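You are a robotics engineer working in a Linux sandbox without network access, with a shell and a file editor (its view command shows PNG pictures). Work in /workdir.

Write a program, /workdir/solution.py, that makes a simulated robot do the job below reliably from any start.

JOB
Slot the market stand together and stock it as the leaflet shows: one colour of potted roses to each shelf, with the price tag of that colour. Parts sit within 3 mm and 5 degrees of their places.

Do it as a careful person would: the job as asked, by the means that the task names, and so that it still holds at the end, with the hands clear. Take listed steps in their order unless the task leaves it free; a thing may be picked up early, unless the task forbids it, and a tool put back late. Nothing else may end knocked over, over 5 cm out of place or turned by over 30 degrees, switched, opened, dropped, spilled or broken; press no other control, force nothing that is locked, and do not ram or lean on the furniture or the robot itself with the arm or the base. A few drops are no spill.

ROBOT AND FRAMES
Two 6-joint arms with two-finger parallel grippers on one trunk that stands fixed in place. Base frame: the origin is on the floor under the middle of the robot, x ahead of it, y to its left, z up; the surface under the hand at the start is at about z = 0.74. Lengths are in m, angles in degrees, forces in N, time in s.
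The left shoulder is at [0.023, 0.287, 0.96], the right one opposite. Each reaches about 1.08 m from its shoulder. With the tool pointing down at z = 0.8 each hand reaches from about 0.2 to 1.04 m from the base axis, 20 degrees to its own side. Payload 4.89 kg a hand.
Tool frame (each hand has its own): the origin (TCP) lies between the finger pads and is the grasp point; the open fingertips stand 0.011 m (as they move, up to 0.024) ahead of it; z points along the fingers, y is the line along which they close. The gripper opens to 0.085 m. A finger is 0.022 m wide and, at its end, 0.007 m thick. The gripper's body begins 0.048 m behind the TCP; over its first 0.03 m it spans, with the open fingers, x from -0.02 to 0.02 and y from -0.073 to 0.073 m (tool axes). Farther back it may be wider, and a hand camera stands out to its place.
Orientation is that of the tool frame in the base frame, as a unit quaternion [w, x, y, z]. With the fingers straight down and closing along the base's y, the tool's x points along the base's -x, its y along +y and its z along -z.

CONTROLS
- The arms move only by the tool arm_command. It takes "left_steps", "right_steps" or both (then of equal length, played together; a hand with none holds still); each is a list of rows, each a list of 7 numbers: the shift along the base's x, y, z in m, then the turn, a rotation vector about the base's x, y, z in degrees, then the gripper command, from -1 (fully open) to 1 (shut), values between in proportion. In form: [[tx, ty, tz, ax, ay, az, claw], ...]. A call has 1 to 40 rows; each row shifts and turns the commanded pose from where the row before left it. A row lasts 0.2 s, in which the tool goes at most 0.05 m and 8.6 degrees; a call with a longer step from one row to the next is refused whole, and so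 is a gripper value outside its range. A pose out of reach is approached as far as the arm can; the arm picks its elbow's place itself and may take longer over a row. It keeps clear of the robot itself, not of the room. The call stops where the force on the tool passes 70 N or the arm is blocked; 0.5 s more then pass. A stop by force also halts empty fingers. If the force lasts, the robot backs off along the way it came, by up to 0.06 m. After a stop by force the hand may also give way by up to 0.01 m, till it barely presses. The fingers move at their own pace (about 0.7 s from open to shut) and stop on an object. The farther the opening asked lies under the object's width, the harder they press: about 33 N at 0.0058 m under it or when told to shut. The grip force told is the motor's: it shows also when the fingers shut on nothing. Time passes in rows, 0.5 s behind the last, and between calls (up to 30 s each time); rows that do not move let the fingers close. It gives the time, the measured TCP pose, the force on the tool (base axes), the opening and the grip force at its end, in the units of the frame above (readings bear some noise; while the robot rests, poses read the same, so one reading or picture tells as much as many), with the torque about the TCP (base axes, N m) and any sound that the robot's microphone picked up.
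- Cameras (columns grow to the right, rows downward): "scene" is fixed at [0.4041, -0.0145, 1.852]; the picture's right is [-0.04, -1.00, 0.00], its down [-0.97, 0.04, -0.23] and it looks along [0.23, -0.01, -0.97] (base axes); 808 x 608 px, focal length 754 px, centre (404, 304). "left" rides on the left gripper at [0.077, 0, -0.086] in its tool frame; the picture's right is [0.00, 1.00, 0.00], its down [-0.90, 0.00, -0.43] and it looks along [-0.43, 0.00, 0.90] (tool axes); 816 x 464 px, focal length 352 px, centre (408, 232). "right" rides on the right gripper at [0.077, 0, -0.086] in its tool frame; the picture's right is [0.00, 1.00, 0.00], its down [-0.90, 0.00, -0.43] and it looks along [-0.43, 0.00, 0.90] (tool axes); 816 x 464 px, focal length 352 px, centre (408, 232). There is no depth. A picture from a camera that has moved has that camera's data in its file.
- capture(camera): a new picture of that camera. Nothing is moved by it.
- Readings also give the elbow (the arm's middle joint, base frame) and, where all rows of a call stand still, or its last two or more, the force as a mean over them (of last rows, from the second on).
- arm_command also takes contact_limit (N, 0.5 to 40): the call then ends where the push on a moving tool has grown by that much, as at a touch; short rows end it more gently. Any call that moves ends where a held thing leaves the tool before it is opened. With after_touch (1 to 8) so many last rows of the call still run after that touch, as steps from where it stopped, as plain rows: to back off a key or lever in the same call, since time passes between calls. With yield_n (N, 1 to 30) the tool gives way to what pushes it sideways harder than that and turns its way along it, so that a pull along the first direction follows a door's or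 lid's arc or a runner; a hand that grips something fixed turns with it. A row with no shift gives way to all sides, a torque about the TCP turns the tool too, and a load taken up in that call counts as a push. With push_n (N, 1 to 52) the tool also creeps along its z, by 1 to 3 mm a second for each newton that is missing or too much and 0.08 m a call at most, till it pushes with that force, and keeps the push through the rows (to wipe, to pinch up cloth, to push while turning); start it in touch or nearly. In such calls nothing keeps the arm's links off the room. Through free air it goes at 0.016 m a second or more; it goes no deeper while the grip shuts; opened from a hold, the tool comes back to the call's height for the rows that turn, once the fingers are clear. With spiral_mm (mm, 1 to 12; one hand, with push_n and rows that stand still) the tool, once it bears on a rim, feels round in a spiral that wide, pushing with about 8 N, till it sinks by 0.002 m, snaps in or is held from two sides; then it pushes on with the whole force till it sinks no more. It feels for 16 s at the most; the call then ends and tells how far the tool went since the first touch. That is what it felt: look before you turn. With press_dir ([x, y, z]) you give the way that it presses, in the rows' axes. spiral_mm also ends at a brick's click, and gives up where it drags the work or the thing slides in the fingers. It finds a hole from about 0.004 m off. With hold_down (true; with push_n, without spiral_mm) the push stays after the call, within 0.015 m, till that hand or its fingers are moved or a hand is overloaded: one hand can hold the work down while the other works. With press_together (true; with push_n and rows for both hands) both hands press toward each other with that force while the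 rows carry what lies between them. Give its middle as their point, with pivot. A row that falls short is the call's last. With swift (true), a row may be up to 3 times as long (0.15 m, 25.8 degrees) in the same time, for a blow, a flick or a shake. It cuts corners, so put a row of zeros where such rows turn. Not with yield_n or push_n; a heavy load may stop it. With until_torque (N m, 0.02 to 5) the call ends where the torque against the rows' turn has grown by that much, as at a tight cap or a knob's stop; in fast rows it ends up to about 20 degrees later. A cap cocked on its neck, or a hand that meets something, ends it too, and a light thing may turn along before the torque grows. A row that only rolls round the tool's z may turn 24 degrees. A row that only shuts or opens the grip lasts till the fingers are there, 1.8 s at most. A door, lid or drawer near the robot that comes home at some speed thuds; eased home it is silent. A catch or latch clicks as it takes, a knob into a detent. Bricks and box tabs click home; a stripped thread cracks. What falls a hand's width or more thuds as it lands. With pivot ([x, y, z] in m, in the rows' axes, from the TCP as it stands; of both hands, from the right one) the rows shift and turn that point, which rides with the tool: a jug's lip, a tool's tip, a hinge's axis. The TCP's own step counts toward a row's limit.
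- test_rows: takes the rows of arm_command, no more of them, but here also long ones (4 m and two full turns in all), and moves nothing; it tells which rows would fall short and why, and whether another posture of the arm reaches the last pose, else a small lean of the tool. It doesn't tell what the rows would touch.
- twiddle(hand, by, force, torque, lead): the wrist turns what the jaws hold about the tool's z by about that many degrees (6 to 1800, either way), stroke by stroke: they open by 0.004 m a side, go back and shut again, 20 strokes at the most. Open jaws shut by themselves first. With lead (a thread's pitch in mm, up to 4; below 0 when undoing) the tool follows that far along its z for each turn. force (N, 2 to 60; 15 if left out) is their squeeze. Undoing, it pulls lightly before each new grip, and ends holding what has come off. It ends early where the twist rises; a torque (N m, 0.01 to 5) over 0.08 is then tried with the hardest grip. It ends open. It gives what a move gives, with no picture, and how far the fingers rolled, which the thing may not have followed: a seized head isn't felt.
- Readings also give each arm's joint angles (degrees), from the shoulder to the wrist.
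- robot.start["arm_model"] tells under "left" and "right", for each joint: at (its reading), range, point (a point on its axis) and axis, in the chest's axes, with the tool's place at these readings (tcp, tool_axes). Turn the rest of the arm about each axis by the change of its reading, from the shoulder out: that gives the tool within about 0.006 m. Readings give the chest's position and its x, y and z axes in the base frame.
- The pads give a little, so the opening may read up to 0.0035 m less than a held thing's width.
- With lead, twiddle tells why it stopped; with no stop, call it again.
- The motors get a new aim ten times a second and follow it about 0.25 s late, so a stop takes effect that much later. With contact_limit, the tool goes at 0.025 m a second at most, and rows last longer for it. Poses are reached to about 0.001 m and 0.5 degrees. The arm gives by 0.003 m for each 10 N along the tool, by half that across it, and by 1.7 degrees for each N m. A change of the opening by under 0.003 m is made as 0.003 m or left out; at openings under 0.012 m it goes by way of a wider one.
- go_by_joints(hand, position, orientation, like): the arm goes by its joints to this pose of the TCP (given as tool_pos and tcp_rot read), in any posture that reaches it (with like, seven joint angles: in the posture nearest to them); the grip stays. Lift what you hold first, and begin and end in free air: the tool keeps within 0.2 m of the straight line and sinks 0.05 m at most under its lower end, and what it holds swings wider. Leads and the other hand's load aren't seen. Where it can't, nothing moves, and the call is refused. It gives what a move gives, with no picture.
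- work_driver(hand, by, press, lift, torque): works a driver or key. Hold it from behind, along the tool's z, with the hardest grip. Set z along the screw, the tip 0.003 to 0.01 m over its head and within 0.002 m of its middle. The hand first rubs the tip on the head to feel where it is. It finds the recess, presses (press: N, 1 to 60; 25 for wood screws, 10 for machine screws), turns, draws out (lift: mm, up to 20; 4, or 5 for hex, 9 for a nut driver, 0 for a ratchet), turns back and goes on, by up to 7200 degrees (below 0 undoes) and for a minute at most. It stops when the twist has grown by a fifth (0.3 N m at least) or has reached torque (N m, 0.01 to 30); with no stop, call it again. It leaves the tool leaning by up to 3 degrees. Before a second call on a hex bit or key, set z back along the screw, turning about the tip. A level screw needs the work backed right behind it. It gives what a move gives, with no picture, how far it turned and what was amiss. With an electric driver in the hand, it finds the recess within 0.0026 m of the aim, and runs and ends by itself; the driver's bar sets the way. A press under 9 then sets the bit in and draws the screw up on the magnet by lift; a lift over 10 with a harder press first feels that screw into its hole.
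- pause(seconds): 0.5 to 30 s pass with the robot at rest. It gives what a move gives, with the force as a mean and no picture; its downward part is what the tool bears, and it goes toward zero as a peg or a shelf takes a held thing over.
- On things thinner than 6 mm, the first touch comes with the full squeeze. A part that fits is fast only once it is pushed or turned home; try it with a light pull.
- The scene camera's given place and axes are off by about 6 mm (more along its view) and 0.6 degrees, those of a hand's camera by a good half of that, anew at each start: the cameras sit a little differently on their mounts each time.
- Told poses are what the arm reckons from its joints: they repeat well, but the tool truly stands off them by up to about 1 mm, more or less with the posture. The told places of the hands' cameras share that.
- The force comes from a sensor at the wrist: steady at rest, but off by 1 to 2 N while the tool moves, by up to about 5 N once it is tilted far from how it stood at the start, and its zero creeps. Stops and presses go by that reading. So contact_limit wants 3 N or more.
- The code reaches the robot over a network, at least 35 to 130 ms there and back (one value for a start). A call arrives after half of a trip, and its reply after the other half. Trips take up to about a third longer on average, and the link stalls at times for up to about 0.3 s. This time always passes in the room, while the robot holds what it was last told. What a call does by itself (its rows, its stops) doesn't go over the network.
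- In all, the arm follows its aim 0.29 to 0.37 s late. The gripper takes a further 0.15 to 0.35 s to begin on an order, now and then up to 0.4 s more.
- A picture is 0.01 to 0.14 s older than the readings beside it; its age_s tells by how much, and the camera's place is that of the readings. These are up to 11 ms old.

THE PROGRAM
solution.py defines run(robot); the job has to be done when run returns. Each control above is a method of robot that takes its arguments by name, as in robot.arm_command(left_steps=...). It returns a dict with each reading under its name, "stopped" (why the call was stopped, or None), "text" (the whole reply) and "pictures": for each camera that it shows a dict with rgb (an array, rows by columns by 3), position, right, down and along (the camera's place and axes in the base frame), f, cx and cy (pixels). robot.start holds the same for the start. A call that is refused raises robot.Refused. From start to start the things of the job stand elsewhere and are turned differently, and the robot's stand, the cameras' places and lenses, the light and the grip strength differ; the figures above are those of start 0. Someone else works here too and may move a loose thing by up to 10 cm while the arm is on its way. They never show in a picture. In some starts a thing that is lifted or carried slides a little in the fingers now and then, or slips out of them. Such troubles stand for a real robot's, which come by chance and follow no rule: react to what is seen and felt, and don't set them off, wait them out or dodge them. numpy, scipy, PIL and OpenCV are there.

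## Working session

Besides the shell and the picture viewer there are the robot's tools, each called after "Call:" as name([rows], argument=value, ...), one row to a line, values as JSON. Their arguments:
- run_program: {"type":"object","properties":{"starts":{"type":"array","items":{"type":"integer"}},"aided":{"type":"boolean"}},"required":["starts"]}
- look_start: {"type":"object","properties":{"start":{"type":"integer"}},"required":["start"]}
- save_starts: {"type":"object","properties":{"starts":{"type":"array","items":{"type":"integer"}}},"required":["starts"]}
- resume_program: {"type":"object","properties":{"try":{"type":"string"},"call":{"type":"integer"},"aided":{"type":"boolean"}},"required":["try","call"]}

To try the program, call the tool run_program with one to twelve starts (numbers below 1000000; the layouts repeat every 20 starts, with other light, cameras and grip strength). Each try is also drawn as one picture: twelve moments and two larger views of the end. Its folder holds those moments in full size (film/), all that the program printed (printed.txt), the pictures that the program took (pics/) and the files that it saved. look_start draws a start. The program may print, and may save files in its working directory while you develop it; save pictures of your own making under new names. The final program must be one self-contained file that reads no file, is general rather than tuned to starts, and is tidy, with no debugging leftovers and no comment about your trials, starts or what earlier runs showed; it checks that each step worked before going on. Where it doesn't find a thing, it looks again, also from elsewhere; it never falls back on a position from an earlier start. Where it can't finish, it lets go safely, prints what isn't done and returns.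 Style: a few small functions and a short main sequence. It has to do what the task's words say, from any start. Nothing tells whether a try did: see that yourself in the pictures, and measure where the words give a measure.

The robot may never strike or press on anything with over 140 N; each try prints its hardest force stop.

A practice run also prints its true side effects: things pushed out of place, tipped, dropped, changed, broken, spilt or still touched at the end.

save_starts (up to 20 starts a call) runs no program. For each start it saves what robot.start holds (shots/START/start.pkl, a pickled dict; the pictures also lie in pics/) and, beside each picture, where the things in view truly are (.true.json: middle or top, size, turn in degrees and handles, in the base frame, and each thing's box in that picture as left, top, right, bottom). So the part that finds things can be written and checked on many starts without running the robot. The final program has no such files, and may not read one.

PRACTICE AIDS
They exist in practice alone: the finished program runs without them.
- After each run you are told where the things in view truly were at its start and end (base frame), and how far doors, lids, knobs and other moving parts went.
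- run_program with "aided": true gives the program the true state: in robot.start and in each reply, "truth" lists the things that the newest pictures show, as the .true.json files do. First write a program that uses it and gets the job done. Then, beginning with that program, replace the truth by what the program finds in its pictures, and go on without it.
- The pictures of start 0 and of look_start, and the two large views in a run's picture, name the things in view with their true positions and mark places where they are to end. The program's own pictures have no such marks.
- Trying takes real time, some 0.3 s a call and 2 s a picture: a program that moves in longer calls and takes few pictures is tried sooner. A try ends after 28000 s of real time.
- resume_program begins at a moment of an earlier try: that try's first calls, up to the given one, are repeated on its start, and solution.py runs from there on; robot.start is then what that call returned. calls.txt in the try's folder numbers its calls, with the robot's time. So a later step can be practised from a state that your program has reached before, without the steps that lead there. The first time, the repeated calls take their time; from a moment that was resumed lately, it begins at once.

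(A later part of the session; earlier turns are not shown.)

```bash
cd /workdir; wc -l src/*.py dev/*.py
```

```text
  233 src/10_geometry.py
  311 src/20_vision.py
  165 src/30_hand.py
  198 src/40_kinds.py
  209 src/50_room.py
  273 src/60_steps.py
   27 dev/explib.py
    3 dev/sh.py
   13 dev/sheet.py
   12 dev/slides.py
   13 dev/t1.py
   19 dev/t10.py
    9 dev/t11.py
   16 dev/t12.py
    9 dev/t2.py
   12 dev/t3.py
   27 dev/t4.py
   26 dev/t5.py
    9 dev/t6.py
   13 dev/t7.py
   17 dev/t8.py
   23 dev/t9.py
   11 dev/tr.py
   88 dev/trace.py
   29 dev/util.py
   80 dev/vt.py
   35 dev/x1.py
   32 dev/x2.py
   13 dev/x3.py
   27 dev/x4.py
   12 dev/x5.py
    1 dev/x6.py
   17 dev/xlib.py
 1982 total
```

```bash
cd /workdir; cat src/10_geometry.py src/20_vision.py
```

```text
import contextlib
import itertools
from collections import namedtuple

import cv2
import numpy as np
from scipy.spatial import cKDTree
from scipy.spatial.transform import Rotation

MM = 0.001
TABLE = 0.74
TRAY = TABLE + 0.018


# ---------------------------------------------------------------- poses

def shift(x=0.0, y=0.0, z=0.0):
    T = np.eye(4)
    T[:3, 3] = x, y, z
    return T


def turn(axis, degrees):
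    T = np.eye(4)
    T[:3, :3] = Rotation.from_euler(axis, degrees, degrees=True).as_matrix()
    return T


def at(x=0.0, y=0.0, z=0.0, spin=0.0):
    """The pose at a point given in mm, turned about z."""
    return shift(x * MM, y * MM, z * MM) @ turn('z', spin)


def nudge(six):
    """The pose for a shift (m) and a rotation vector (degrees)."""
    T = shift(*six[:3])
    T[:3, :3] = Rotation.from_rotvec(six[3:], degrees=True).as_matrix()
    return T


def as_six(T):
    return np.r_[T[:3, 3], Rotation.from_matrix(T[:3, :3]).as_rotvec(degrees=True)]


def step_to(a, b):
    """The shift and the turn, in the base's axes, that take pose a to pose b."""
    return np.r_[b[:3, 3] - a[:3, 3], as_six(b @ inv(a))[3:]]


def stepped(T, step):
    return shift(*T[:3, 3]) @ nudge(step) @ shift(*-T[:3, 3]) @ T


def raised(T, height):
    return shift(z=height) @ T


def at_height(T, z):
    return raised(T, z - T[2, 3])


def apply(T, points):
    return np.asarray(points, float) @ T[:3, :3].T + T[:3, 3]


def middle(shape, T):
    return apply(T, (shape.points.min(0) + shape.points.max(0)) / 2)


def resting(shape, T, z):
    """The pose, turned as T is, in which a shape rests at this height with its middle over the origin."""
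    return shift(*-middle(shape, T)[:2], z - apply(T, shape.points)[:, 2].min()) @ T


def overlap(shape, a, b):
    """Whether a shape at two poses shares so much of its edges that both must be one thing."""
    return np.mean(cKDTree(apply(a, shape.points)).query(apply(b, shape.points))[0] < 5 * MM) > 0.35


def distance(a, b):
    return np.linalg.norm(np.subtract(a, b), axis=-1)


def unit(v):
    return v / np.maximum(np.linalg.norm(v, axis=-1, keepdims=True), 1e-12)


inv = np.linalg.inv
SAME, DOWN = np.eye(4), turn('y', 180)


# ---------------------------------------------------------------- shapes of the kit (mm)

def box(u0, u1, v0, v1):
    return [(u0, v0), (u1, v0), (u1, v1), (u0, v1)]


def slot(u, v, du, dv):
    return box(u - du / 2, u + du / 2, v - dv / 2, v + dv / 2)[::-1]


def disc(u, v, radius, count=28):
    return [(u + radius * np.cos(a), v + radius * np.sin(a)) for a in np.arange(count) * 2 * np.pi / count]


def rounded(du, dv, radius):
    corners = [(1, 1), (-1, 1), (-1, -1), (1, -1)]
    return [(su * (du / 2 - radius) + radius * np.cos(a), sv * (dv / 2 - radius) + radius * np.sin(a))
            for k, (su, sv) in enumerate(corners) for a in np.linspace(k, k + 1, 5) * np.pi / 2]


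class Plate:
    """A part cut from sheet: an outline and holes in the sheet's (u, v), between two depths w.

    `axes` names the part's axes that u, v and w run along. Cut edges are dark and faces are light;
    `pale` tells which stretches of the outline are light as well. `labels` lie on both faces and count as dark.
    """

    def __init__(self, rings, depths, axes='xyz', pale=lambda u, v: False, labels=(), pitch=2.5):
        rings = [np.array(ring, float) * MM for ring in rings]
        self.depths = np.array(depths, float) * MM
        self.basis = np.eye(3)[['xyz'.index(a) for a in axes]]
        self.starts = np.vstack(rings)
        self.ends = np.vstack([np.roll(ring, -1, 0) for ring in rings])
        rows = [row for ring in rings for row in self._edge_samples(ring, pale, pitch * MM)]
        rows += [(point, tangent, face, face, inward, -inward, (True, False)) for label in labels
                 for point, tangent, face, _, inward, _, _ in self._edge_samples(np.array(label) * MM, pale, pitch * MM)
                 if face[2]]
        vectors = np.array([row[:6] for row in rows]) @ self.basis
        self.points, self.tangents = vectors[:, 0], vectors[:, 1]
        self.normals, self.inwards = vectors[:, 2:4], vectors[:, 4:6]
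        self.light = np.array([row[6] for row in rows])

    def _edge_samples(self, ring, pale, pitch):
        """Points on the edges, each with its tangent and the normal, inward way and tone of its two faces."""
        w = np.array([0.0, 0.0, 1.0])
        corners = np.c_[ring, np.zeros(len(ring))]
        for a, b, c in zip(corners, np.roll(corners, -1, 0), np.roll(corners, -2, 0)):
            t, t2, length = unit(b - a), unit(c - b), np.linalg.norm(b - a)
            out, tone = np.cross(t, w), pale(*(a + b)[:2] / 2 / MM)
            count = int(np.clip(length / pitch, 1, 8 + length / (4 * pitch)))
            for s, (depth, up) in itertools.product((np.arange(count) + 1) / (count + 1), zip(self.depths, (-1, 1))):
                yield a + s * (b - a) + depth * w, t, up * w, out, -out, -up * w, (True, tone)
            if t @ t2 < 0.5:
                for s in (0.35, 0.5, 0.65):
                    depth = self.depths @ (s, 1 - s)
                    yield b + depth * w, w, out, np.cross(t2, w), -t, t2, (tone, pale(*(b + c)[:2] / 2 / MM))

    def hides(self, eye, points):
        """Which points the part hides from the eye; all in the part's frame."""
        eye, points = self.basis @ eye, points @ self.basis.T
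        ray = points - eye
        reach = 1 - 0.6 * MM / np.linalg.norm(ray, axis=1)
        span = (self.depths - eye[2]) / np.where(np.abs(ray[:, 2:]) < 1e-9, 1e-9, ray[:, 2:])
        near, far = np.maximum(span.min(1), 0), np.minimum(span.max(1), reach)
        covered = np.zeros(len(points), bool)
        through = near < far
        p = (eye[:2] + ray[:, :2] * near[:, None])[through, None]
        d = (ray[:, :2] * (far - near)[:, None])[through, None]
        a, e = self.starts - p, self.ends - self.starts
        det = d[..., 0] * e[:, 1] - d[..., 1] * e[:, 0] + 1e-18
        along_ray = (a[..., 0] * e[:, 1] - a[..., 1] * e[:, 0]) / det
        along_edge = (a[..., 0] * d[..., 1] - a[..., 1] * d[..., 0]) / det
        met = (along_edge >= 0) & (along_edge < 1) & (along_ray > 0)
        covered[through] = (met.sum(1) % 2 == 1) | (met & (along_ray < 1)).any(1)
        return covered


class Group:
    """Several parts, each with its pose, taken as one rigid shape."""

    def __init__(self, parts):
        self.parts = parts
        self.points = np.vstack([apply(T, shape.points) for shape, T in parts])
        self.tangents, self.normals, self.inwards = (
            np.vstack([getattr(shape, name) @ T[:3, :3].T for shape, T in parts])
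            for name in ('tangents', 'normals', 'inwards'))
        self.light = np.vstack([shape.light for shape, _ in parts])

    def hides(self, eye, points):
        return hidden(self.parts, eye, points)


def hidden(things, eye, points):
    """Which points any of the things, each a shape with its pose, hides from the eye."""
    covered = np.zeros(len(points), bool)
    for shape, T in things:
        covered[~covered] = shape.hides(apply(inv(T), eye), apply(inv(T), points[~covered]))
    return covered


SIDE_X = 110
FOOT_SLOT_Y = (-50, 50)
STEP_Y, STEP_Z = (-62, -12, 38), (26, 62, 98)
POST_Y, POST_Z = 76, 170
HOLE_X, TAG_X = (-74, -21, 32), 78


def side_outline():
    ring = [(-87, 0)]
    for y in FOOT_SLOT_Y:
        ring += [(y - 15, 0), (y - 15, -12), (y + 15, -12), (y + 15, 0)]
    ring += [(89, 0), (89, POST_Z), (POST_Y + 3.1, POST_Z), (POST_Y + 3.1, POST_Z - 14), (POST_Y - 3.1, POST_Z - 14),
             (POST_Y - 3.1, POST_Z), (63, POST_Z)]
    for y, z in zip(STEP_Y[::-1], STEP_Z[::-1]):
        ring += [(y + 25, z), (y + 10, z), (y + 10, z + 6.5), (y - 10, z + 6.5), (y - 10, z), (y - 25, z)]
    return ring


def sign_top(x):
    return 36 + 12 * np.sqrt(1 - (x / 126) ** 2)


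def sign_outline():
    ring = [(-126, 0)]
    for x in (-SIDE_X, SIDE_X):
        ring += [(x - 3.2, 0), (x - 3.2, 10), (x + 3.2, 10), (x + 3.2, 0)]
    return ring + [(126, 0)] + [(x, sign_top(x)) for x in np.linspace(126, -126, 29)]


def on_side_tab(u, v):
    return v < -1 or any(abs(u - y) < 11 and v > z + 1 for y, z in zip(STEP_Y, STEP_Z))


FOOT = Plate([rounded(256, 196, 8)] + [slot(x, y, 6.2, 30.2) for x in (-SIDE_X, SIDE_X) for y in FOOT_SLOT_Y], (-18, 0))
SIDE = Plate([side_outline()], (-3, 3), 'yzx', on_side_tab)
SHELF = Plate([rounded(252, 45, 4), slot(-SIDE_X, 0, 6.5, 20.5), slot(SIDE_X, 0, 6.5, 20.5), slot(TAG_X, 0, 20.3, 3.3)]
              + [disc(x, 0, 13.9)[::-1] for x in HOLE_X], (0, 6))
SIGN = Plate([sign_outline()], (-3, 3), 'xzy')
TAG = Plate([box(-18, 18, 0, 28)], (-1.5, 1.5), 'xzy', lambda u, v: True, [slot(0, 15, 26.6, 16.4)], pitch=1.5)
ROSE = Group([(Plate([disc(0, 0, radius, 16)], heights), SAME)
              for radius, heights in ((12, (0, 10)), (16, (18, 26)), (14.5, (35, 45)))])
ROSE_HEAD = 38 * MM


# ---------------------------------------------------------------- the gripper's shape

CAMERA_MOUNT = at(77, 0, -86) @ turn('y', -25.53) @ turn('z', 90)
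BODY_BOXES = np.array([[(-20, 20), (-73, 73), (-80, -48)], [(-42, 42), (-42, 42), (-190, -75)],
                       [(-56, 97), (-24, 24), (-120, -78)], [(-46, 46), (-46, 46), (-290, -190)]]) * MM


def finger_reach(gap):
    """How far the fingertips stand ahead of the grasp point at this opening."""
    return np.sqrt(57.15 ** 2 - (gap / MM / 2 - 4.9) ** 2) * MM - 0.0328


def finger_boxes(gap):
    """Boxes round both fingers at this opening, in the tool's frame: (box, axis, low or high)."""
    tip, half = finger_reach(gap) / MM, gap / MM / 2
    one = np.array([[(-11, 11), (half, half + 7), (tip - 6, tip)],
                    [(-11, 11), (half, half + 13), (tip - 39, tip - 6)],
                    [(-15, 15), (half, half + 30), (tip - 59, tip - 39)],
                    [(-20, 20), (0.6 * half, min(half + 45, 73)), (-62, tip - 59)]])
    other = one.copy()
    other[:, 1] = -one[:, 1, ::-1]
    return np.vstack([one, other]) * MM


def gripper_boxes(gap):
    return np.vstack([finger_boxes(gap), BODY_BOXES])


def lowest(boxes, T, way=(0, 0, 1)):
    """For each box at this pose of the tool, the least coordinate that it has along a direction."""
    return way @ T[:3, 3] + (boxes * (way @ T[:3, :3])[:, None]).min(2).sum(1)


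# ---------------------------------------------------------------- pictures

TINTS = {'red': lambda r, g, b: r - np.maximum(g, b),
         'yellow': lambda r, g, b: np.minimum(r, g) - b,
         'purple': lambda r, g, b: b - g}


class View:
    """A picture with its camera. `lens` is that camera's mounting error, shared by all its pictures.

    For a hand's camera, the tool's place and opening are given: the tool's reading then fixes the camera's place.
    """

    def __init__(self, picture, lens=np.zeros(6), tcp=None, gap=None):
        self.rgb = np.asarray(picture['rgb'], np.float32)
        self.told = shift(*picture['position'])
        axes = np.column_stack([picture['right'], picture['down'], picture['along']])
        self.told[:3, :3] = Rotation.from_matrix(axes).as_matrix()
        self.f, self.centre = picture['f'], np.array([picture['cx'], picture['cy']]) - 0.5
        self.lens, self.tones = lens, {}
        self.free = np.zeros(self.rgb.shape[:2], np.uint8)
        self.free[2:-6, 2:-2] = 1
        if tcp is not None:
            self.tool = self.told @ inv(CAMERA_MOUNT)
            self.tool[:3, 3] = tcp
            self.told = self.tool @ CAMERA_MOUNT
            for block in finger_boxes(gap) + (-0.7 * MM, 0.7 * MM):
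                pixels = self.project(apply(self.tool, list(itertools.product(*block))))
                cv2.fillConvexPoly(self.free, cv2.convexHull(pixels.round().astype(np.int32)), 0)

    @property
    def pose(self):
        return self.told @ nudge(self.lens)

    @property
    def eye(self):
        return self.pose[:3, 3]

    def tone(self, colour):
        """An image in which things of this colour are bright; about 0 to 1."""
        if colour not in self.tones:
            rgb = cv2.GaussianBlur(self.rgb, (0, 0), 0.8)
            if colour in TINTS:
                image = TINTS[colour](*rgb.transpose(2, 0, 1)) / (rgb.max(2) + 8)
            elif colour == 'white':
                image = (rgb.min(2) / 255) ** 2.2 * (rgb.min(2) / (rgb.max(2) + 1)) ** 2
            else:
                image = cv2.GaussianBlur(((self.rgb[..., 1:] / 255) ** 2.2).mean(2), (0, 0), 0.7)
            self.tones[colour] = image
        return self.tones[colour]

    def project(self, points, pose=None):
        local = apply(inv(self.pose if pose is None else pose), points)
        return self.centre + self.f * local[..., :2] / np.maximum(local[..., 2:], 1e-3)

    def rays(self, pixels):
        flat = (np.asarray(pixels, float) - self.centre) / self.f
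        return unit(np.concatenate([flat, np.ones_like(flat[..., :1])], -1) @ self.pose[:3, :3].T)

    def steepness(self, points):
        return unit(self.eye - points)[..., 2]

    def sample(self, colour, pixels):
        """The tone at these pixels; nan outside the picture and on the fingers."""
        grid = np.clip(pixels, -9, 9999).astype(np.float32).reshape(len(pixels), -1, 2)
        values = cv2.remap(self.tone(colour), grid, None, cv2.INTER_LINEAR)
        values[cv2.remap(self.free, grid, None, cv2.INTER_NEAREST) == 0] = np.nan
        return values.reshape(pixels.shape[:-1])


def contrast(inside, outside, colour):
    return inside - outside if colour in TINTS else (inside - outside) / (inside + outside + 0.03)


def best_views(views, points, count=4):
    """The views that show most of these points from near and from above."""
    def merit(view):
        shown = ~np.isnan(view.sample('wood', view.project(points)))
        return np.mean(shown * view.steepness(points) / distance(view.eye, points))
    return sorted(views, key=merit)[-count:]


# ---------------------------------------------------------------- fitting a shape's edges to pictures

def visible_edges(view, shape, T, colour, others):
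    """The shape's edge points in sight, their normals in the picture and the sign of the contrast due there."""
    eye = apply(inv(T), view.eye)
    facing = np.einsum('nfk,nk->nf', shape.normals, unit(eye - shape.points)) > 0.02
    keep = facing.any(1) & ~(facing.all(1) & (shape.light[:, 0] == shape.light[:, 1]))
    keep[keep] = ~hidden([(shape, T), *others], view.eye, apply(T, shape.points[keep]))
    index = np.flatnonzero(keep)
    face = np.where(facing[index, 0], 0, 1)
    points = shape.points[index]
    pixels = view.project(apply(T, points))
    along = unit(view.project(apply(T, points + MM * shape.tangents[index])) - pixels)
    inward = view.project(apply(T, points + MM * shape.inwards[index, face])) - pixels
    across = along[:, ::-1] * (1, -1)
    across *= np.where((across * inward).sum(1) < 0, -1, 1)[:, None]
    sign = np.where(shape.light[index, face], 1, -1)
    if colour not in TINTS:
        shaded = shape.normals[index, face] @ T[2, :3] < 0.7
        sign[shaded & (sign > 0) & ~facing[index].all(1)] = 0
    return points, pixels, across, sign


def match_edges(view, shape, T, colour, others, reach):
    """For each edge point in sight, the best edge within `reach` pixels across it, and that edge's strength."""
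    points, pixels, across, sign = visible_edges(view, shape, T, colour, others)
    if not len(points):
        return points, pixels, across, np.zeros(0)
    steps = np.arange(-reach - 1, reach + 1.25, 0.5)
    lines = pixels[:, None, None] + steps[:, None, None] * across[:, None, None] \
        + np.array([-1.0, 0, 1])[:, None] * (across[:, ::-1] * (1, -1))[:, None, None]
    profile = view.sample(colour, lines).mean(2)
    seen = ~np.isnan(profile).any(1)
    points, pixels, across, sign, profile = (a[seen] for a in (points, pixels, across, sign, profile))
    slope = profile[:, 2:] - profile[:, :-2]
    if colour not in TINTS:
        slope /= 2 * profile.mean(1, keepdims=True) + 0.03
    strength = np.where(sign[:, None] == 0, np.abs(slope), sign[:, None] * slope)
    steps = steps[1:-1]
    peak = (strength[:, 1:-1] >= strength[:, :-2]) & (strength[:, 1:-1] > strength[:, 2:])
    best = 1 + (peak * strength[:, 1:-1] * np.exp(-0.7 * (steps[1:-1] / reach) ** 2)).argmax(1)
    rows = np.arange(len(best))
    before, top, after = (strength[rows, best + k] for k in (-1, 0, 1))
    offset = steps[best] + 0.25 * np.clip((after - before) / np.maximum(2 * top - before - after, 1e-6), -1, 1)
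    return points, pixels + offset[:, None] * across, across, np.where(peak[rows, best - 1], top, 0)


def solve(residuals, x, spread, weight, tolerance, rounds=3):
    """Robust least squares from x on; `spread` tells how far each unknown is expected to lie from zero."""
    x, free = x.copy(), np.flatnonzero(spread)
    for _ in range(rounds):
        r = residuals(x)
        J = np.column_stack([(residuals(x + 1e-4 * spread * np.eye(len(x))[k]) - r) / 1e-4 for k in free])
        w = weight / (1 + (r / tolerance) ** 2) ** 2
        step = np.linalg.solve(J.T @ (J * w[:, None]) + np.eye(len(free)), -J.T @ (w * r) - x[free] / spread[free])
        x[free] += step * spread[free]
    return x


def fit(views, shape, guess, spread, colour='wood', others=(), reaches=(8, 5, 3, 2, 2), frame=None, lens_spread=(0,) * 6):
    """Refine a shape's pose on its edges. Returns the share of its edges in sight that were found, and the pose.

    `spread` gives the guess's doubt along and about the base's axes, or those of `frame` (mm, degrees).
    With `lens_spread` the camera's mounting error is refined as well.
    """
    frame = shift(*middle(shape, guess)) if frame is None else frame
    local = inv(frame) @ guess
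    spread = np.r_[spread, lens_spread] * np.tile([MM, MM, MM, 1, 1, 1], 2)
    x = np.r_[np.zeros(6), views[0].lens]
    for reach in reaches:
        found = [match_edges(view, shape, frame @ nudge(x[:6]) @ local, colour, others, reach) for view in views]
        strength = np.concatenate([f[3] for f in found])
        if len(strength) < 15:
            return 0.0, guess

        def residuals(x):
            T = frame @ nudge(x[:6]) @ local
            poses = [view.told @ nudge(x[6:]) if spread[6:].any() else view.pose for view in views]
            return np.concatenate([((view.project(apply(T, points), pose) - pixels) * across).sum(1)
                                   for view, pose, (points, pixels, across, _) in zip(views, poses, found)])

        x = solve(residuals, x, spread, np.clip(strength / 0.15, 0, 1) ** 2, 0.6 * reach)
        views[0].lens[:] = x[6:]
    return float(np.mean((np.abs(residuals(x)) < 1.0) & (strength > 0.03))), frame @ nudge(x[:6]) @ local


def surest(fits):
    return max(fits, key=lambda pair: pair[0], default=(0.0, None))


# ---------------------------------------------------------------- searching the table

def contrast_maps(views, colour, xs, ys, z):
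    """Over a level grid, the mean contrast across an edge for each of 16 ways that it may face."""
    grid = np.stack([*np.meshgrid(xs, ys, indexing='ij'), np.full((len(xs), len(ys)), z)], -1)
    total, count = np.zeros((2, 8) + grid.shape[:2], np.float32)
    for view in views:
        image = view.sample(colour, view.project(grid))
        image[view.steepness(grid) < 0.6] = np.nan
        for k in range(8):
            dx, dy = np.cos(k * np.pi / 8), np.sin(k * np.pi / 8)
            inside, outside = (cv2.warpAffine(image, np.array([[1, 0, -s * dy], [0, 1, -s * dx]]), image.shape[::-1])
                               for s in (1, -1))
            step = np.clip(contrast(inside, outside, colour) / 0.3, -1, 1)
            total[k] += np.nan_to_num(step)
            count[k] += ~np.isnan(step)
    mean = total / np.maximum(count, min(len(views), 2))
    return np.vstack([mean, -mean])


def upper_edges(shape, rest):
    """A hundred points on the edges of the faces that look up, and the way toward the lighter side at each."""
    index, face = np.nonzero(shape.normals @ rest[2, :3] > 0.85)
    some = np.linspace(0, len(index) - 1, 100).astype(int)
    index, face = index[some], face[some]
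    lighter = shape.inwards[index, face] @ rest[:3, :3].T * np.where(shape.light[index, face], 1, -1)[:, None]
    return apply(rest, shape.points[index]), np.degrees(np.arctan2(lighter[:, 1], lighter[:, 0]))


def search(views, shape, rests, area, colour='wood', count=8, cell=3 * MM):
    """Likely poses, the best first, of a shape that rests in one of these ways, shifted over the area and turned."""
    edges = [upper_edges(shape, rest) for rest in rests]
    radius = max(np.linalg.norm(points[:, :2], axis=1).max() for points, _ in edges)
    pad = int(radius / cell) + 2
    xs, ys = (np.arange(low - pad * cell, high + pad * cell, cell) for low, high in area)
    n, m = len(xs) - 2 * pad, len(ys) - 2 * pad
    maps, peaks = {}, []
    for rest, (points, lighter) in zip(rests, edges):
        levels = np.round(points[:, 2] / cell).astype(int)
        maps.update({k: contrast_maps(views, colour, xs, ys, k * cell) for k in set(levels) - set(maps)})
        best, best_yaw = np.zeros((2, n, m), np.float32)
        for yaw in np.arange(0, 360, np.degrees(1.3 * cell / radius)):
            cells = pad + np.round(apply(turn('z', yaw), points)[:, :2] / cell).astype(int)
            score = np.zeros((n, m), np.float32)
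            for (i, j), k, way in zip(cells, levels, np.round((lighter + yaw) / 22.5).astype(int) % 16):
                score += maps[k][way, i:i + n, j:j + m]
            best_yaw[score > best] = yaw
            best = np.maximum(best, score)
        for _ in range(count):
            i, j = np.unravel_index(best.argmax(), best.shape)
            peaks.append((best[i, j], shift(xs[pad + i], ys[pad + j]) @ turn('z', best_yaw[i, j]) @ rest))
            cv2.circle(best, (int(j), int(i)), 8, 0, -1)
    return [T for _, T in sorted(peaks, key=lambda peak: -peak[0])[:count]]


def patches(view, colour, least=40):
    """The patches of this colour that are wholly in sight: the ray to each, and its two half axes in radians."""
    mask = cv2.morphologyEx(((view.tone(colour) > 0.48) * view.free).astype(np.uint8), cv2.MORPH_CLOSE, np.ones((3, 3)))
    _, labels, stats, _ = cv2.connectedComponentsWithStats(mask)
    rim = cv2.erode(view.free, np.ones((3, 3))) == 0
    found = []
    for k in set(np.flatnonzero(stats[:, cv2.CC_STAT_AREA] > least)) - set(labels[rim]):
        rays = view.rays(np.argwhere(labels == k)[:, ::-1])
        weights = (rays @ view.pose[:3, 2]) ** 3
        variances = np.linalg.eigvalsh(np.cov(rays.T, aweights=weights))
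        found.append((unit(weights @ rays), 2 * np.sqrt(np.abs(variances[:0:-1]))))
    return found


def meeting_point(eyes, rays):
    across = np.eye(3) - np.einsum('ni,nj->nij', rays, rays)
    return np.linalg.solve(across.sum(0), np.einsum('nij,nj->i', across, eyes))


def spots(views, colour, least, most):
    """Points over the table where several views see a patch whose half axes lie between these sizes (mm)."""
    sights = [(view.eye, *patch) for view in views for patch in patches(view, colour)]
    if len(sights) < 2:
        return []
    eyes, rays, sizes = map(np.array, zip(*sights))

    def witnesses(point):
        size = sizes * distance(point, eyes)[:, None] / MM
        miss = np.linalg.norm(np.cross(point - eyes, rays), axis=1)
        return set(np.flatnonzero((miss < 3.5 * MM) & (size > least).all(1) & (size < most).all(1)))

    pairs = [list(pair) for pair in itertools.combinations(range(len(rays)), 2)]
    points = [meeting_point(eyes[pair], rays[pair]) for pair in pairs if rays[pair[0]] @ rays[pair[1]] < 0.99]
    groups = [witnesses(point) for point in points if TABLE - 0.005 < point[2] < TABLE + 0.2]
    found = []
    while groups and len(best := max(groups, key=len)) > 1:
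        found.append(meeting_point(eyes[list(best)], rays[list(best)]))
        groups = [group for group in groups if not group & best]
    return found


def table_end(view, side):
    """How far out to this side the view shows the table's wood."""
    xs, ys = np.arange(0.56, 0.9, 0.02), np.arange(-0.2, 1.0, 0.005)
    grid = np.stack(np.broadcast_arrays(xs, side * ys[:, None], TABLE), -1)
    tone = view.sample('yellow', view.project(grid))
    seen = (~np.isnan(tone)).sum(1) > 2
    profile = np.nanmedian(tone[seen], axis=1)
    return ys[seen][profile > 0.7 * np.percentile(profile, 85)].max()
```

```bash
cd /workdir; cat src/30_hand.py
```

```text
# ---------------------------------------------------------------- arms

LINK_RADIUS = 0.07
WIDE = 0.085
STILL = np.zeros(6)


class Trouble(Exception):
    """A step that did not work. `spot` is the place to look at before trying again."""

    def __init__(self, text, spot=None):
        super().__init__(text)
        self.spot = spot


class Chain:
    """An arm's kinematics, for telling beforehand whether it reaches a pose and where its joints then are."""

    def __init__(self, model, start):
        chest = shift(*start['chest position'])
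        chest[:3, :3] = np.transpose(start['chest axes'])
        used = [k for k, axis in enumerate(model['axis']) if any(axis)]
        self.home, self.limits = np.array(model['at'])[used], np.array(model['range'])[used]
        self.limits[2, 0], self.limits[4] = 10, (15, 165)  # short of a straight elbow and a straight wrist
        self.points = apply(chest, model['point'])[used]
        self.axes = unit(np.array(model['axis'])[used] @ chest[:3, :3].T)
        self.tool = shift(*model['tcp'])
        self.tool[:3, :3] = Rotation.from_matrix(np.transpose(model['tool_axes'])).as_matrix()
        self.tool = chest @ self.tool

    def forward(self, angles):
        """The tool's pose at these joint angles, and the joints' places and axes."""
        T, points, axes = np.eye(4), [], []
        turns = Rotation.from_rotvec(self.axes * (angles - self.home)[:, None], degrees=True).as_matrix()
        for point, axis, R in zip(self.points, self.axes, turns):
            points.append(apply(T, point))
            axes.append(T[:3, :3] @ axis)
            joint = shift(*(point - R @ point))
            joint[:3, :3] = R
            T = T @ joint
        return T @ self.tool, np.array(points), np.array(axes)

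    def solve(self, target):
        """Joint angles for a pose, in the arm's present posture; None if it is out of reach."""
        angles = self.home.copy()
        for _ in range(30):
            T, points, axes = self.forward(angles)
            error = np.r_[target[:3, 3] - T[:3, 3], Rotation.from_matrix(target[:3, :3] @ T[:3, :3].T).as_rotvec()]
            if np.abs(error).max() < 2e-4:
                angles[-1] = (angles[-1] + 180) % 360 - 180
                return angles
            J = np.hstack([np.cross(axes, T[:3, 3] - points), axes]).T
            step = np.degrees(J.T @ np.linalg.solve(J @ J.T + 1e-4 * np.eye(6), error))
            angles += step * min(1, 30 / max(np.abs(step[:-1]).max(), 1))
        return None


class Hand:
    """One arm with its gripper and camera.

    `aim` is the commanded pose, which the arm follows in coarse steps. `bound` is how far out to its side the table
    is known to go; a wall may stand beyond. `load` is the kind of thing in the fingers, `origin` and `grasp` where
    and how it was taken, and `held` its pose in the tool's frame.
    """

    def __init__(self, robot, name):
        self.robot, self.name, self.side = robot, name, 1 if name == 'left' else -1
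        self.chain = Chain(robot.start['arm_model'][name], robot.start)
        self.lens, self.claw = np.zeros(6), -1.0
        self.load = self.origin = self.grasp = self.held = None
        self.bound = (self.side * self.chain.points[:, 1]).max() + LINK_RADIUS
        self._read(robot.start)
        self.aim = self.pose

    def _read(self, reply):
        w, x, y, z = reply[self.name + '_tcp_rot']
        self.pose = shift(*reply[self.name + '_tool_pos'])
        self.pose[:3, :3] = Rotation.from_quat([x, y, z, w]).as_matrix()
        self.gap = reply[self.name + '_finger_gap']

    def ease(self, target, cloud=None):
        """The least room, in degrees, that the joints have left at a pose.

        It is negative where the pose is out of reach, or takes the arm past the bound, to the table or into the cloud.
        """
        angles = self.chain.solve(target)
        if angles is None:
            return -1.0
        joints = self.chain.forward(angles)[1][2:]
        links = np.linspace(joints[:-1], joints[1:], 8).reshape(-1, 3)
        outmost = max((self.side * links[:, 1]).max() + LINK_RADIUS, -lowest(BODY_BOXES, target, (0, -self.side, 0)).min())
        crowded = cloud is not None and cloud.query(links)[0].min() < LINK_RADIUS
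        if outmost > self.bound or links[:, 2].min() < TABLE + 0.06 or crowded:
            return -1.0
        return min(*(angles - self.chain.limits[:, 0]), *(self.chain.limits[:, 1] - angles))

    def path(self, a, b, pace):
        """The poses, row by row, on the straight line from a to b; in a wide turn the joints move evenly."""
        stops = [a, b]
        if np.linalg.norm(step_to(a, b)[3:]) > 40:
            ends = self.chain.solve(a), self.chain.solve(b)
            if ends[0] is not None and ends[1] is not None:
                for share in (0.25, 0.5, 0.75):
                    stops.insert(-1, self.chain.forward(ends[0] + share * (ends[1] - ends[0]))[0])
                    stops[-2][:3, 3] = (a + share * (b - a))[:3, 3]
        poses = []
        for start, end in zip(stops, stops[1:]):
            leg = step_to(start, end)
            count = int(np.ceil(max(np.linalg.norm(leg[:3]) / pace, np.linalg.norm(leg[3:]) / 8.4) - 1e-6))
            poses += [stepped(start, leg * (k + 1) / count) for k in range(count)]
        return poses

    def send(self, steps, **options):
        """Play rows of shifts and turns with the present grip. Returns why the call was stopped, if it was."""
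        for k in range(0, len(steps), 40):
            rows = [[*map(float, step), self.claw] for step in steps[k:k + 40]]
            reply = self.robot.arm_command(**{self.name + '_steps': rows}, **options)
            self._read(reply)
            for step in steps[k:k + 40]:
                self.aim = stepped(self.aim, step)
            lag = step_to(self.aim, self.pose)
            astray = reply['stopped'] or np.linalg.norm(lag[:3]) > 5 * MM
            self.aim = self.pose if astray else stepped(self.aim, lag * (0.15 if len(steps) > 6 and not options else 0))
            if self.load and not self.holds():
                spot, self.load = middle(self.load.shape, self.pose @ self.held), None
                raise Trouble('it slipped out of the fingers', spot)
            if reply['stopped']:
                return reply['stopped']
        return None

    def go(self, *targets, pace=0.045, **options):
        """Move through the poses, `pace` metres a row at most, and stand for a row at each."""
        steps = []
        for a, b in zip((self.aim, *targets), targets):
            poses = [a] + self.path(a, b, pace)
            steps += [step_to(*pair) for pair in zip(poses, poses[1:])] + [STILL] * (len(poses) > 1)
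        return self.send(steps, **options)

    def grip(self, gap, wait=True):
        """Set the opening, now or with the next move."""
        claw = float(np.clip(1 - 2 * gap / WIDE, -1, 1))
        changed, self.claw = claw != self.claw, claw
        if changed and wait:
            self.send([STILL])

    def holds(self):
        return -self.load.squeeze / 2 < self.gap - self.grasp.width < 2.5 * MM

    def release(self):
        """Let go and draw the fingers back."""
        self.load = None
        self.grip(self.grasp.opening)
        self.go(self.aim @ at(z=-35), pace=0.012)

    def look(self):
        return View(self.robot.capture(camera=self.name)['pictures'][self.name], self.lens, self.pose[:3, 3], self.gap)


def viewpoint(point, reach, yaw, lean):
    """The tool pose whose camera looks at a point from this far; `lean` tips the view toward the horizon."""
    tool = turn('z', yaw) @ turn('y', -lean) @ DOWN
    camera = tool @ CAMERA_MOUNT
    return shift(*(point - reach * camera[:3, 2] - camera[:3, 3])) @ turn('z', yaw) @ at(30) @ turn('y', -lean) @ DOWN
```

```bash
cd /workdir; cat src/40_kinds.py
```

```text
# ---------------------------------------------------------------- the kinds of things, and how each is seen and held

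AREA = (0.40, 1.05), (-0.80, 0.70)
NEARBY = 0.13
Grasp = namedtuple('Grasp', 'cost pose width opening spare floor')


def grasps(frames, tilts, bites, width, opening, least, floor=-99):
    """Ways to take a thing, as poses of the tool in its frame. Frames and bites come the best first; lengths in mm.

    The fingers close along a frame's y onto its origin, and the tool is tilted about that line. The tips go past it
    by a bite, or by `least` if something stops them. Over the thing's seat they must stay above `floor`.
    """
    return [Grasp(0.3 * i + abs(tilt) / 25 + j, frame @ turn('y', tilt) @ DOWN @ shift(z=bite * MM - finger_reach(width * MM)),
                  *np.array([width, opening, bite - least, floor]) * MM)
            for (i, frame), tilt, (j, bite) in itertools.product(enumerate(frames), tilts, enumerate(bites))]


class Board:
    """A flat part of the kit, known by its edges.

    It is laid out with its origin at height `rest`, and `faces` are its turns when it lies flat. It looks the same when
    turned by its `twins`. It goes `depth` into its seat, and has found its way in when it is under `slack` over it.
    """

    colour, squeeze, lookout = 'wood', 6 * MM, (0.05, 0.08)

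    def __init__(self, name, shape, rest, faces=(), twins=(), depth=0, slack=0, holds=()):
        self.name, self.shape, self.rest, self.faces, self.twins = name, shape, rest, faces, [SAME, *twins]
        self.depth, self.slack, self.grasps, self.marks = depth * MM, slack * MM, holds, shape.points

    def _fit(self, views, guess, spread, others, **options):
        views = best_views(views, apply(guess, self.shape.points))
        return fit(views, self.shape, guess, spread, self.colour, others, **options)

    def _guesses(self, views, rests, area, count):
        return search(views, self.shape, rests, area, self.colour, count)

    def _sure(self, fits):
        return [T for share, T in sorted(fits, key=lambda pair: -pair[0]) if share > 0.56]

    def find(self, views, others, area=AREA):
        """Poses, the surest first, at which the views show such a thing as it was laid out."""
        guesses = self._guesses(views, [shift(z=self.rest)], area, 8)
        return [at_height(T, self.rest) for T in self._sure(self._fit(views, T, (5, 5, 1, 0, 0, 3), others) for T in guesses)]

    def find_near(self, views, others, spot):
        """Poses of such things near a spot: as laid out, lying flat, or leaning."""
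        area = np.add.outer(spot[:2], (-NEARBY, NEARBY))
        yield from self.find(views, others, area)
        level = [resting(self.shape, face, z) for face in self.faces for z in np.arange(TABLE, TRAY + 0.05, 0.009)]
        leaning = [resting(self.shape, turn('xy', (roll, pitch)) @ face, z) for face in self.faces for z in (TABLE, TRAY)
                   for roll in (0, -9, 9, -20, 20) for pitch in (0, -4, 4, -8, 8, -13, 13, -19, 19)]
        for rests in (level, leaning):
            yield from self._sure(self._fit(views, T, (5, 5, 5, 4, 4, 3), others, reaches=(12, 8, 5, 3, 2, 2))
                                  for T in self._guesses(views, rests, area, 16))

    def confirm(self, view, guess, others):
        """The thing's pose, if the view shows it about where it was; else None."""
        share, T = self._fit([view], guess, (2, 2, 0.5, 0, 0, 1), others)
        return at_height(T, guess[2, 3]) if share > 0.5 else None

    def over_seat(self, views, seat, others):
        """The thing's pose, if the views show it in its seat or somewhat over it; else None."""
        fits = [self._fit(views, raised(seat, height), (1, 1, 2, 1, 1, 1), others) for height in (0, 5 * MM, 10 * MM)]
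        share, T = surest((share + 0.05 * (k == 0), T) for k, (share, T) in enumerate(fits))
        return T if share > 0.5 else None

    def in_hand(self, view, held):
        """The thing's pose in the tool's frame, which is `held` unless it has slid; None if it is not seen there."""
        def sighted(slide, spread):
            return self._fit([view], view.tool @ shift(*slide) @ held, spread, (), frame=view.tool)

        share, T = sighted((0, 0, 0), (0.6, 0.5, 0.3, 0.3, 0.3, 0.7))
        if share < 0.9:
            ways = [(0, 0, 1), -view.tool[2, :3] * (1, 0, 1)][:1 + (view.tool[2, 2] > -0.95)]
            slid = surest(sighted(np.multiply(way, far * MM), (2, 0.5, 2, 0.4, 3, 0.7)) for way in ways for far in range(0, 24, 3))
            share, T = slid if slid[0] > share + 0.1 else (share, T)
        return inv(view.tool) @ T if share > 0.45 else None


class Sign(Board):
    """The sign. Only its short ends tell its place along its length."""

    def _guesses(self, views, rests, area, count):
        return [T @ at(x) for T in super()._guesses(views, rests, area, count)[:count // 2] for x in (0, -14, 14)]


class Tag(Board):
    """A price tag: a coloured plate round a white label. It is taken by its ends, as the sign stands close behind it."""

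    squeeze, lookout = 3 * MM, (0, 0.035)
    border = np.array([(x, 0, z) for x in (-15.7, -8, 0, 8, 15.7) for z in (3.4, 14, 25.6) if abs(x) > 8 or z != 14]) * MM
    label = np.array([(x, 0, z) for x in (-11, 11) for z in (9, 21)]) * MM

    def __init__(self, colour):
        super().__init__(colour + ' tag', TAG, TRAY, twins=[turn('z', 180)], depth=10, slack=6.5, holds=(
            grasps([at(z=22, spin=90), at(z=22, spin=-90)], (0, -15, 15, -30), (6, 2), 36, 41, 1, floor=21)
            + grasps([at(z=16, spin=-90), at(z=16, spin=90)], (90,), (1.5,), 36, 43, 0, floor=1)))
        self.colour = colour

    def _tone(self, views, T, points, colour):
        tones = np.concatenate([view.sample(colour, view.project(apply(T, points))) for view in views])
        return np.nansum(tones) / max(np.sum(~np.isnan(tones)), 1)

    def _fit(self, views, guess, spread, others, **options):
        """As for any board, but a tag counts only in its own colour."""
        share, T = super()._fit(views, guess, spread, others, **options)
        views = best_views(views, apply(T, self.border))
        return share * (max(TINTS, key=lambda colour: self._tone(views, T, self.border, colour)) == self.colour), T

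    def find_near(self, views, others, spot):
        """Poses of such a tag near a spot, turned in any way."""
        for point in spots(views, self.colour, (15, 0), (30, 25)):
            guesses = [shift(*point) @ turn('xz', (lean, yaw)) @ at(z=-14) for lean in range(0, 121, 30) for yaw in range(0, 360, 10)]
            guesses.sort(key=lambda T: self._tone(views, T, self.label, self.colour) - self._tone(views, T, self.border, self.colour))
            yield from self._sure(self._fit(views, T, (3, 3, 3, 12, 12, 8), others) for T in guesses[:12])[:1]
        yield from self.find(views, others, np.add.outer(spot[:2], (-NEARBY, NEARBY)))


class Rose:
    """A potted rose, known by its coloured head and white pot. It is taken gently by the pot's collar."""

    shape, squeeze, depth, slack, lookout = ROSE, 3 * MM, 18 * MM, 15.5 * MM, (0, 0.035)
    marks, twins = np.array([(0, 0, 0), (0, 0, ROSE_HEAD)]), [turn('z', yaw) for yaw in range(0, 360, 18)]
    slanted = grasps([at(z=22, spin=90)], (0, -25, 25, -42, 50, -70, 70, -90, 90, -110, 110), (11, 5), 32, 42, 1)
    grasps = grasps([at(z=22, spin=spin) for spin in (90, -90, 54, 126)], (0, -20, 20), (11, 5), 32, 42, 1, floor=19.5)

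    def __init__(self, colour):
        self.name, self.colour = colour + ' rose', colour

    def _heads(self, views):
        return spots(views, self.colour, (11.5, 10), (18.5, 17.5))

    def find(self, views, others):
        """Poses at which the views show such a rose standing on a tray."""
        return [shift(*head[:2], TRAY) for head in self._heads(views) if abs(head[2] - ROSE_HEAD - TRAY) < 5 * MM]

    def find_near(self, views, others, spot):
        """Poses of such roses near a spot, standing or lying."""
        for head in self._heads(views):
            if distance(head[:2], spot[:2]) < NEARBY:
                way = self._pot_side(views, head)
                T = shift(*head) @ (SAME if way is None else turn('yz', (-90, way))) @ shift(z=-ROSE_HEAD)
                rest = min(apply(T, self.shape.points)[:, 2]) - (TABLE, TRAY)
                yield raised(T, -min(rest, key=abs) * (min(abs(rest)) < 5 * MM))

    def _pot_side(self, views, head):
        """The bearing at which the steeper views all show the pot beside this head; None if it is underneath."""
        angles = np.radians(np.arange(0, 360, 4))
        ways = np.c_[np.cos(angles), np.sin(angles), 0 * angles]
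        rings = []
        for view in sorted(views, key=lambda view: -view.steepness(head))[:4]:
            tones = view.sample('white', view.project(head + np.arange(12, 34, 2)[:, None, None] * MM * ways))
            if not np.isnan(tones[0]).all():
                rings.append(np.nan_to_num(tones[-4:-1].mean(0) / np.nanpercentile(tones, 99), nan=0.5))
        pot = np.maximum(np.quantile(rings, 0.2, axis=0) - 0.45, 0)
        return np.degrees(np.arctan2(*(pot ** 0.5 @ ways)[1::-1])) if (pot > 0).sum() > 5 else None

    def confirm(self, view, guess, others):
        """The guess, shifted level to where the view shows a head; None if none is near."""
        head, weights = apply(guess, (0, 0, ROSE_HEAD)), np.array([1, 1, 6])
        misses = [view.eye - head + ray * ((head - view.eye) @ (ray * weights)) / (ray @ (ray * weights))
                  for ray, size in patches(view, self.colour) if 9 * MM < size[1] * distance(head, view.eye) < 18 * MM]
        best = min(misses, key=np.linalg.norm, default=None)
        return None if best is None or np.linalg.norm(best) > 5 * MM else shift(*best[:2]) @ guess

    def over_seat(self, views, seat, others):
        """The rose's pose, if the views show its head about where it is due; else None."""
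        seen = [T for T in (self.confirm(view, seat, others) for view in views) if T is not None]
        return np.median(seen, axis=0) if seen else None

    def in_hand(self, view, held):
        return held


FOOT_BOARD = Board('foot', FOOT, TRAY)
SIDE_BOARD = Board('side', SIDE, TRAY, [turn('y', 90), turn('y', -90)], depth=12, slack=2.5, holds=(
    grasps([at(0, 29, 90, spin=90)], (0, -15, 15, -30), (10,), 6, 20, 4)
    + grasps([at(0, POST_Y, 130, spin) for spin in (0, 180)], (90, -90), (3,), 26, 38, 0)))
SHELF_BOARD = Board('shelf', SHELF, TRAY + 0.012, [SAME], [at(z=6) @ turn('x', 180)], depth=8, slack=1.8, holds=(
    grasps([at(x, 0, 3, spin) for x in (0, -40, 40) for spin in (0, 180)], (0, -15, 15, -30, 30), (12, 3), 45, 58, 0)))
SIGN_BOARD = Sign('sign', SIGN, TRAY, [turn('x', 90)], [turn('z', 180)], depth=24, slack=2.5, holds=(
    grasps([at(spin=spin) @ at(-48, 0, 30) for spin in (0, 180)], (0, -15, 15, -30, 30), (10,), 6, 20, 2)
    + grasps([at(z=24) @ turn('zx', (spin, 90)) for spin in (0, 180)], (0,), (3,), 48, 56, 0)))
COLOURS = 'purple', 'red', 'yellow'
ROSES = {colour: Rose(colour) for colour in COLOURS}
TAGS = {colour: Tag(colour) for colour in COLOURS}

# The leaflet's steps in their order: each thing, and its place in the frame of the foot.
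SHELVES = [at(0, y, z) for y, z in zip(STEP_Y, STEP_Z)]
FRAME = [(SIDE_BOARD, at(x)) for x in (-SIDE_X, SIDE_X)] + [(SHELF_BOARD, T) for T in SHELVES] \
    + [(SIGN_BOARD, at(0, POST_Y, POST_Z - 24))]
STOCK = [step for colour, shelf in zip(COLOURS, SHELVES[::-1])
         for step in [(ROSES[colour], shelf @ at(x, 0, -12)) for x in HOLE_X] + [(TAGS[colour], shelf @ at(TAG_X, 0, 6))]]
KINDS = list(dict.fromkeys(kind for kind, _ in FRAME + STOCK))
```

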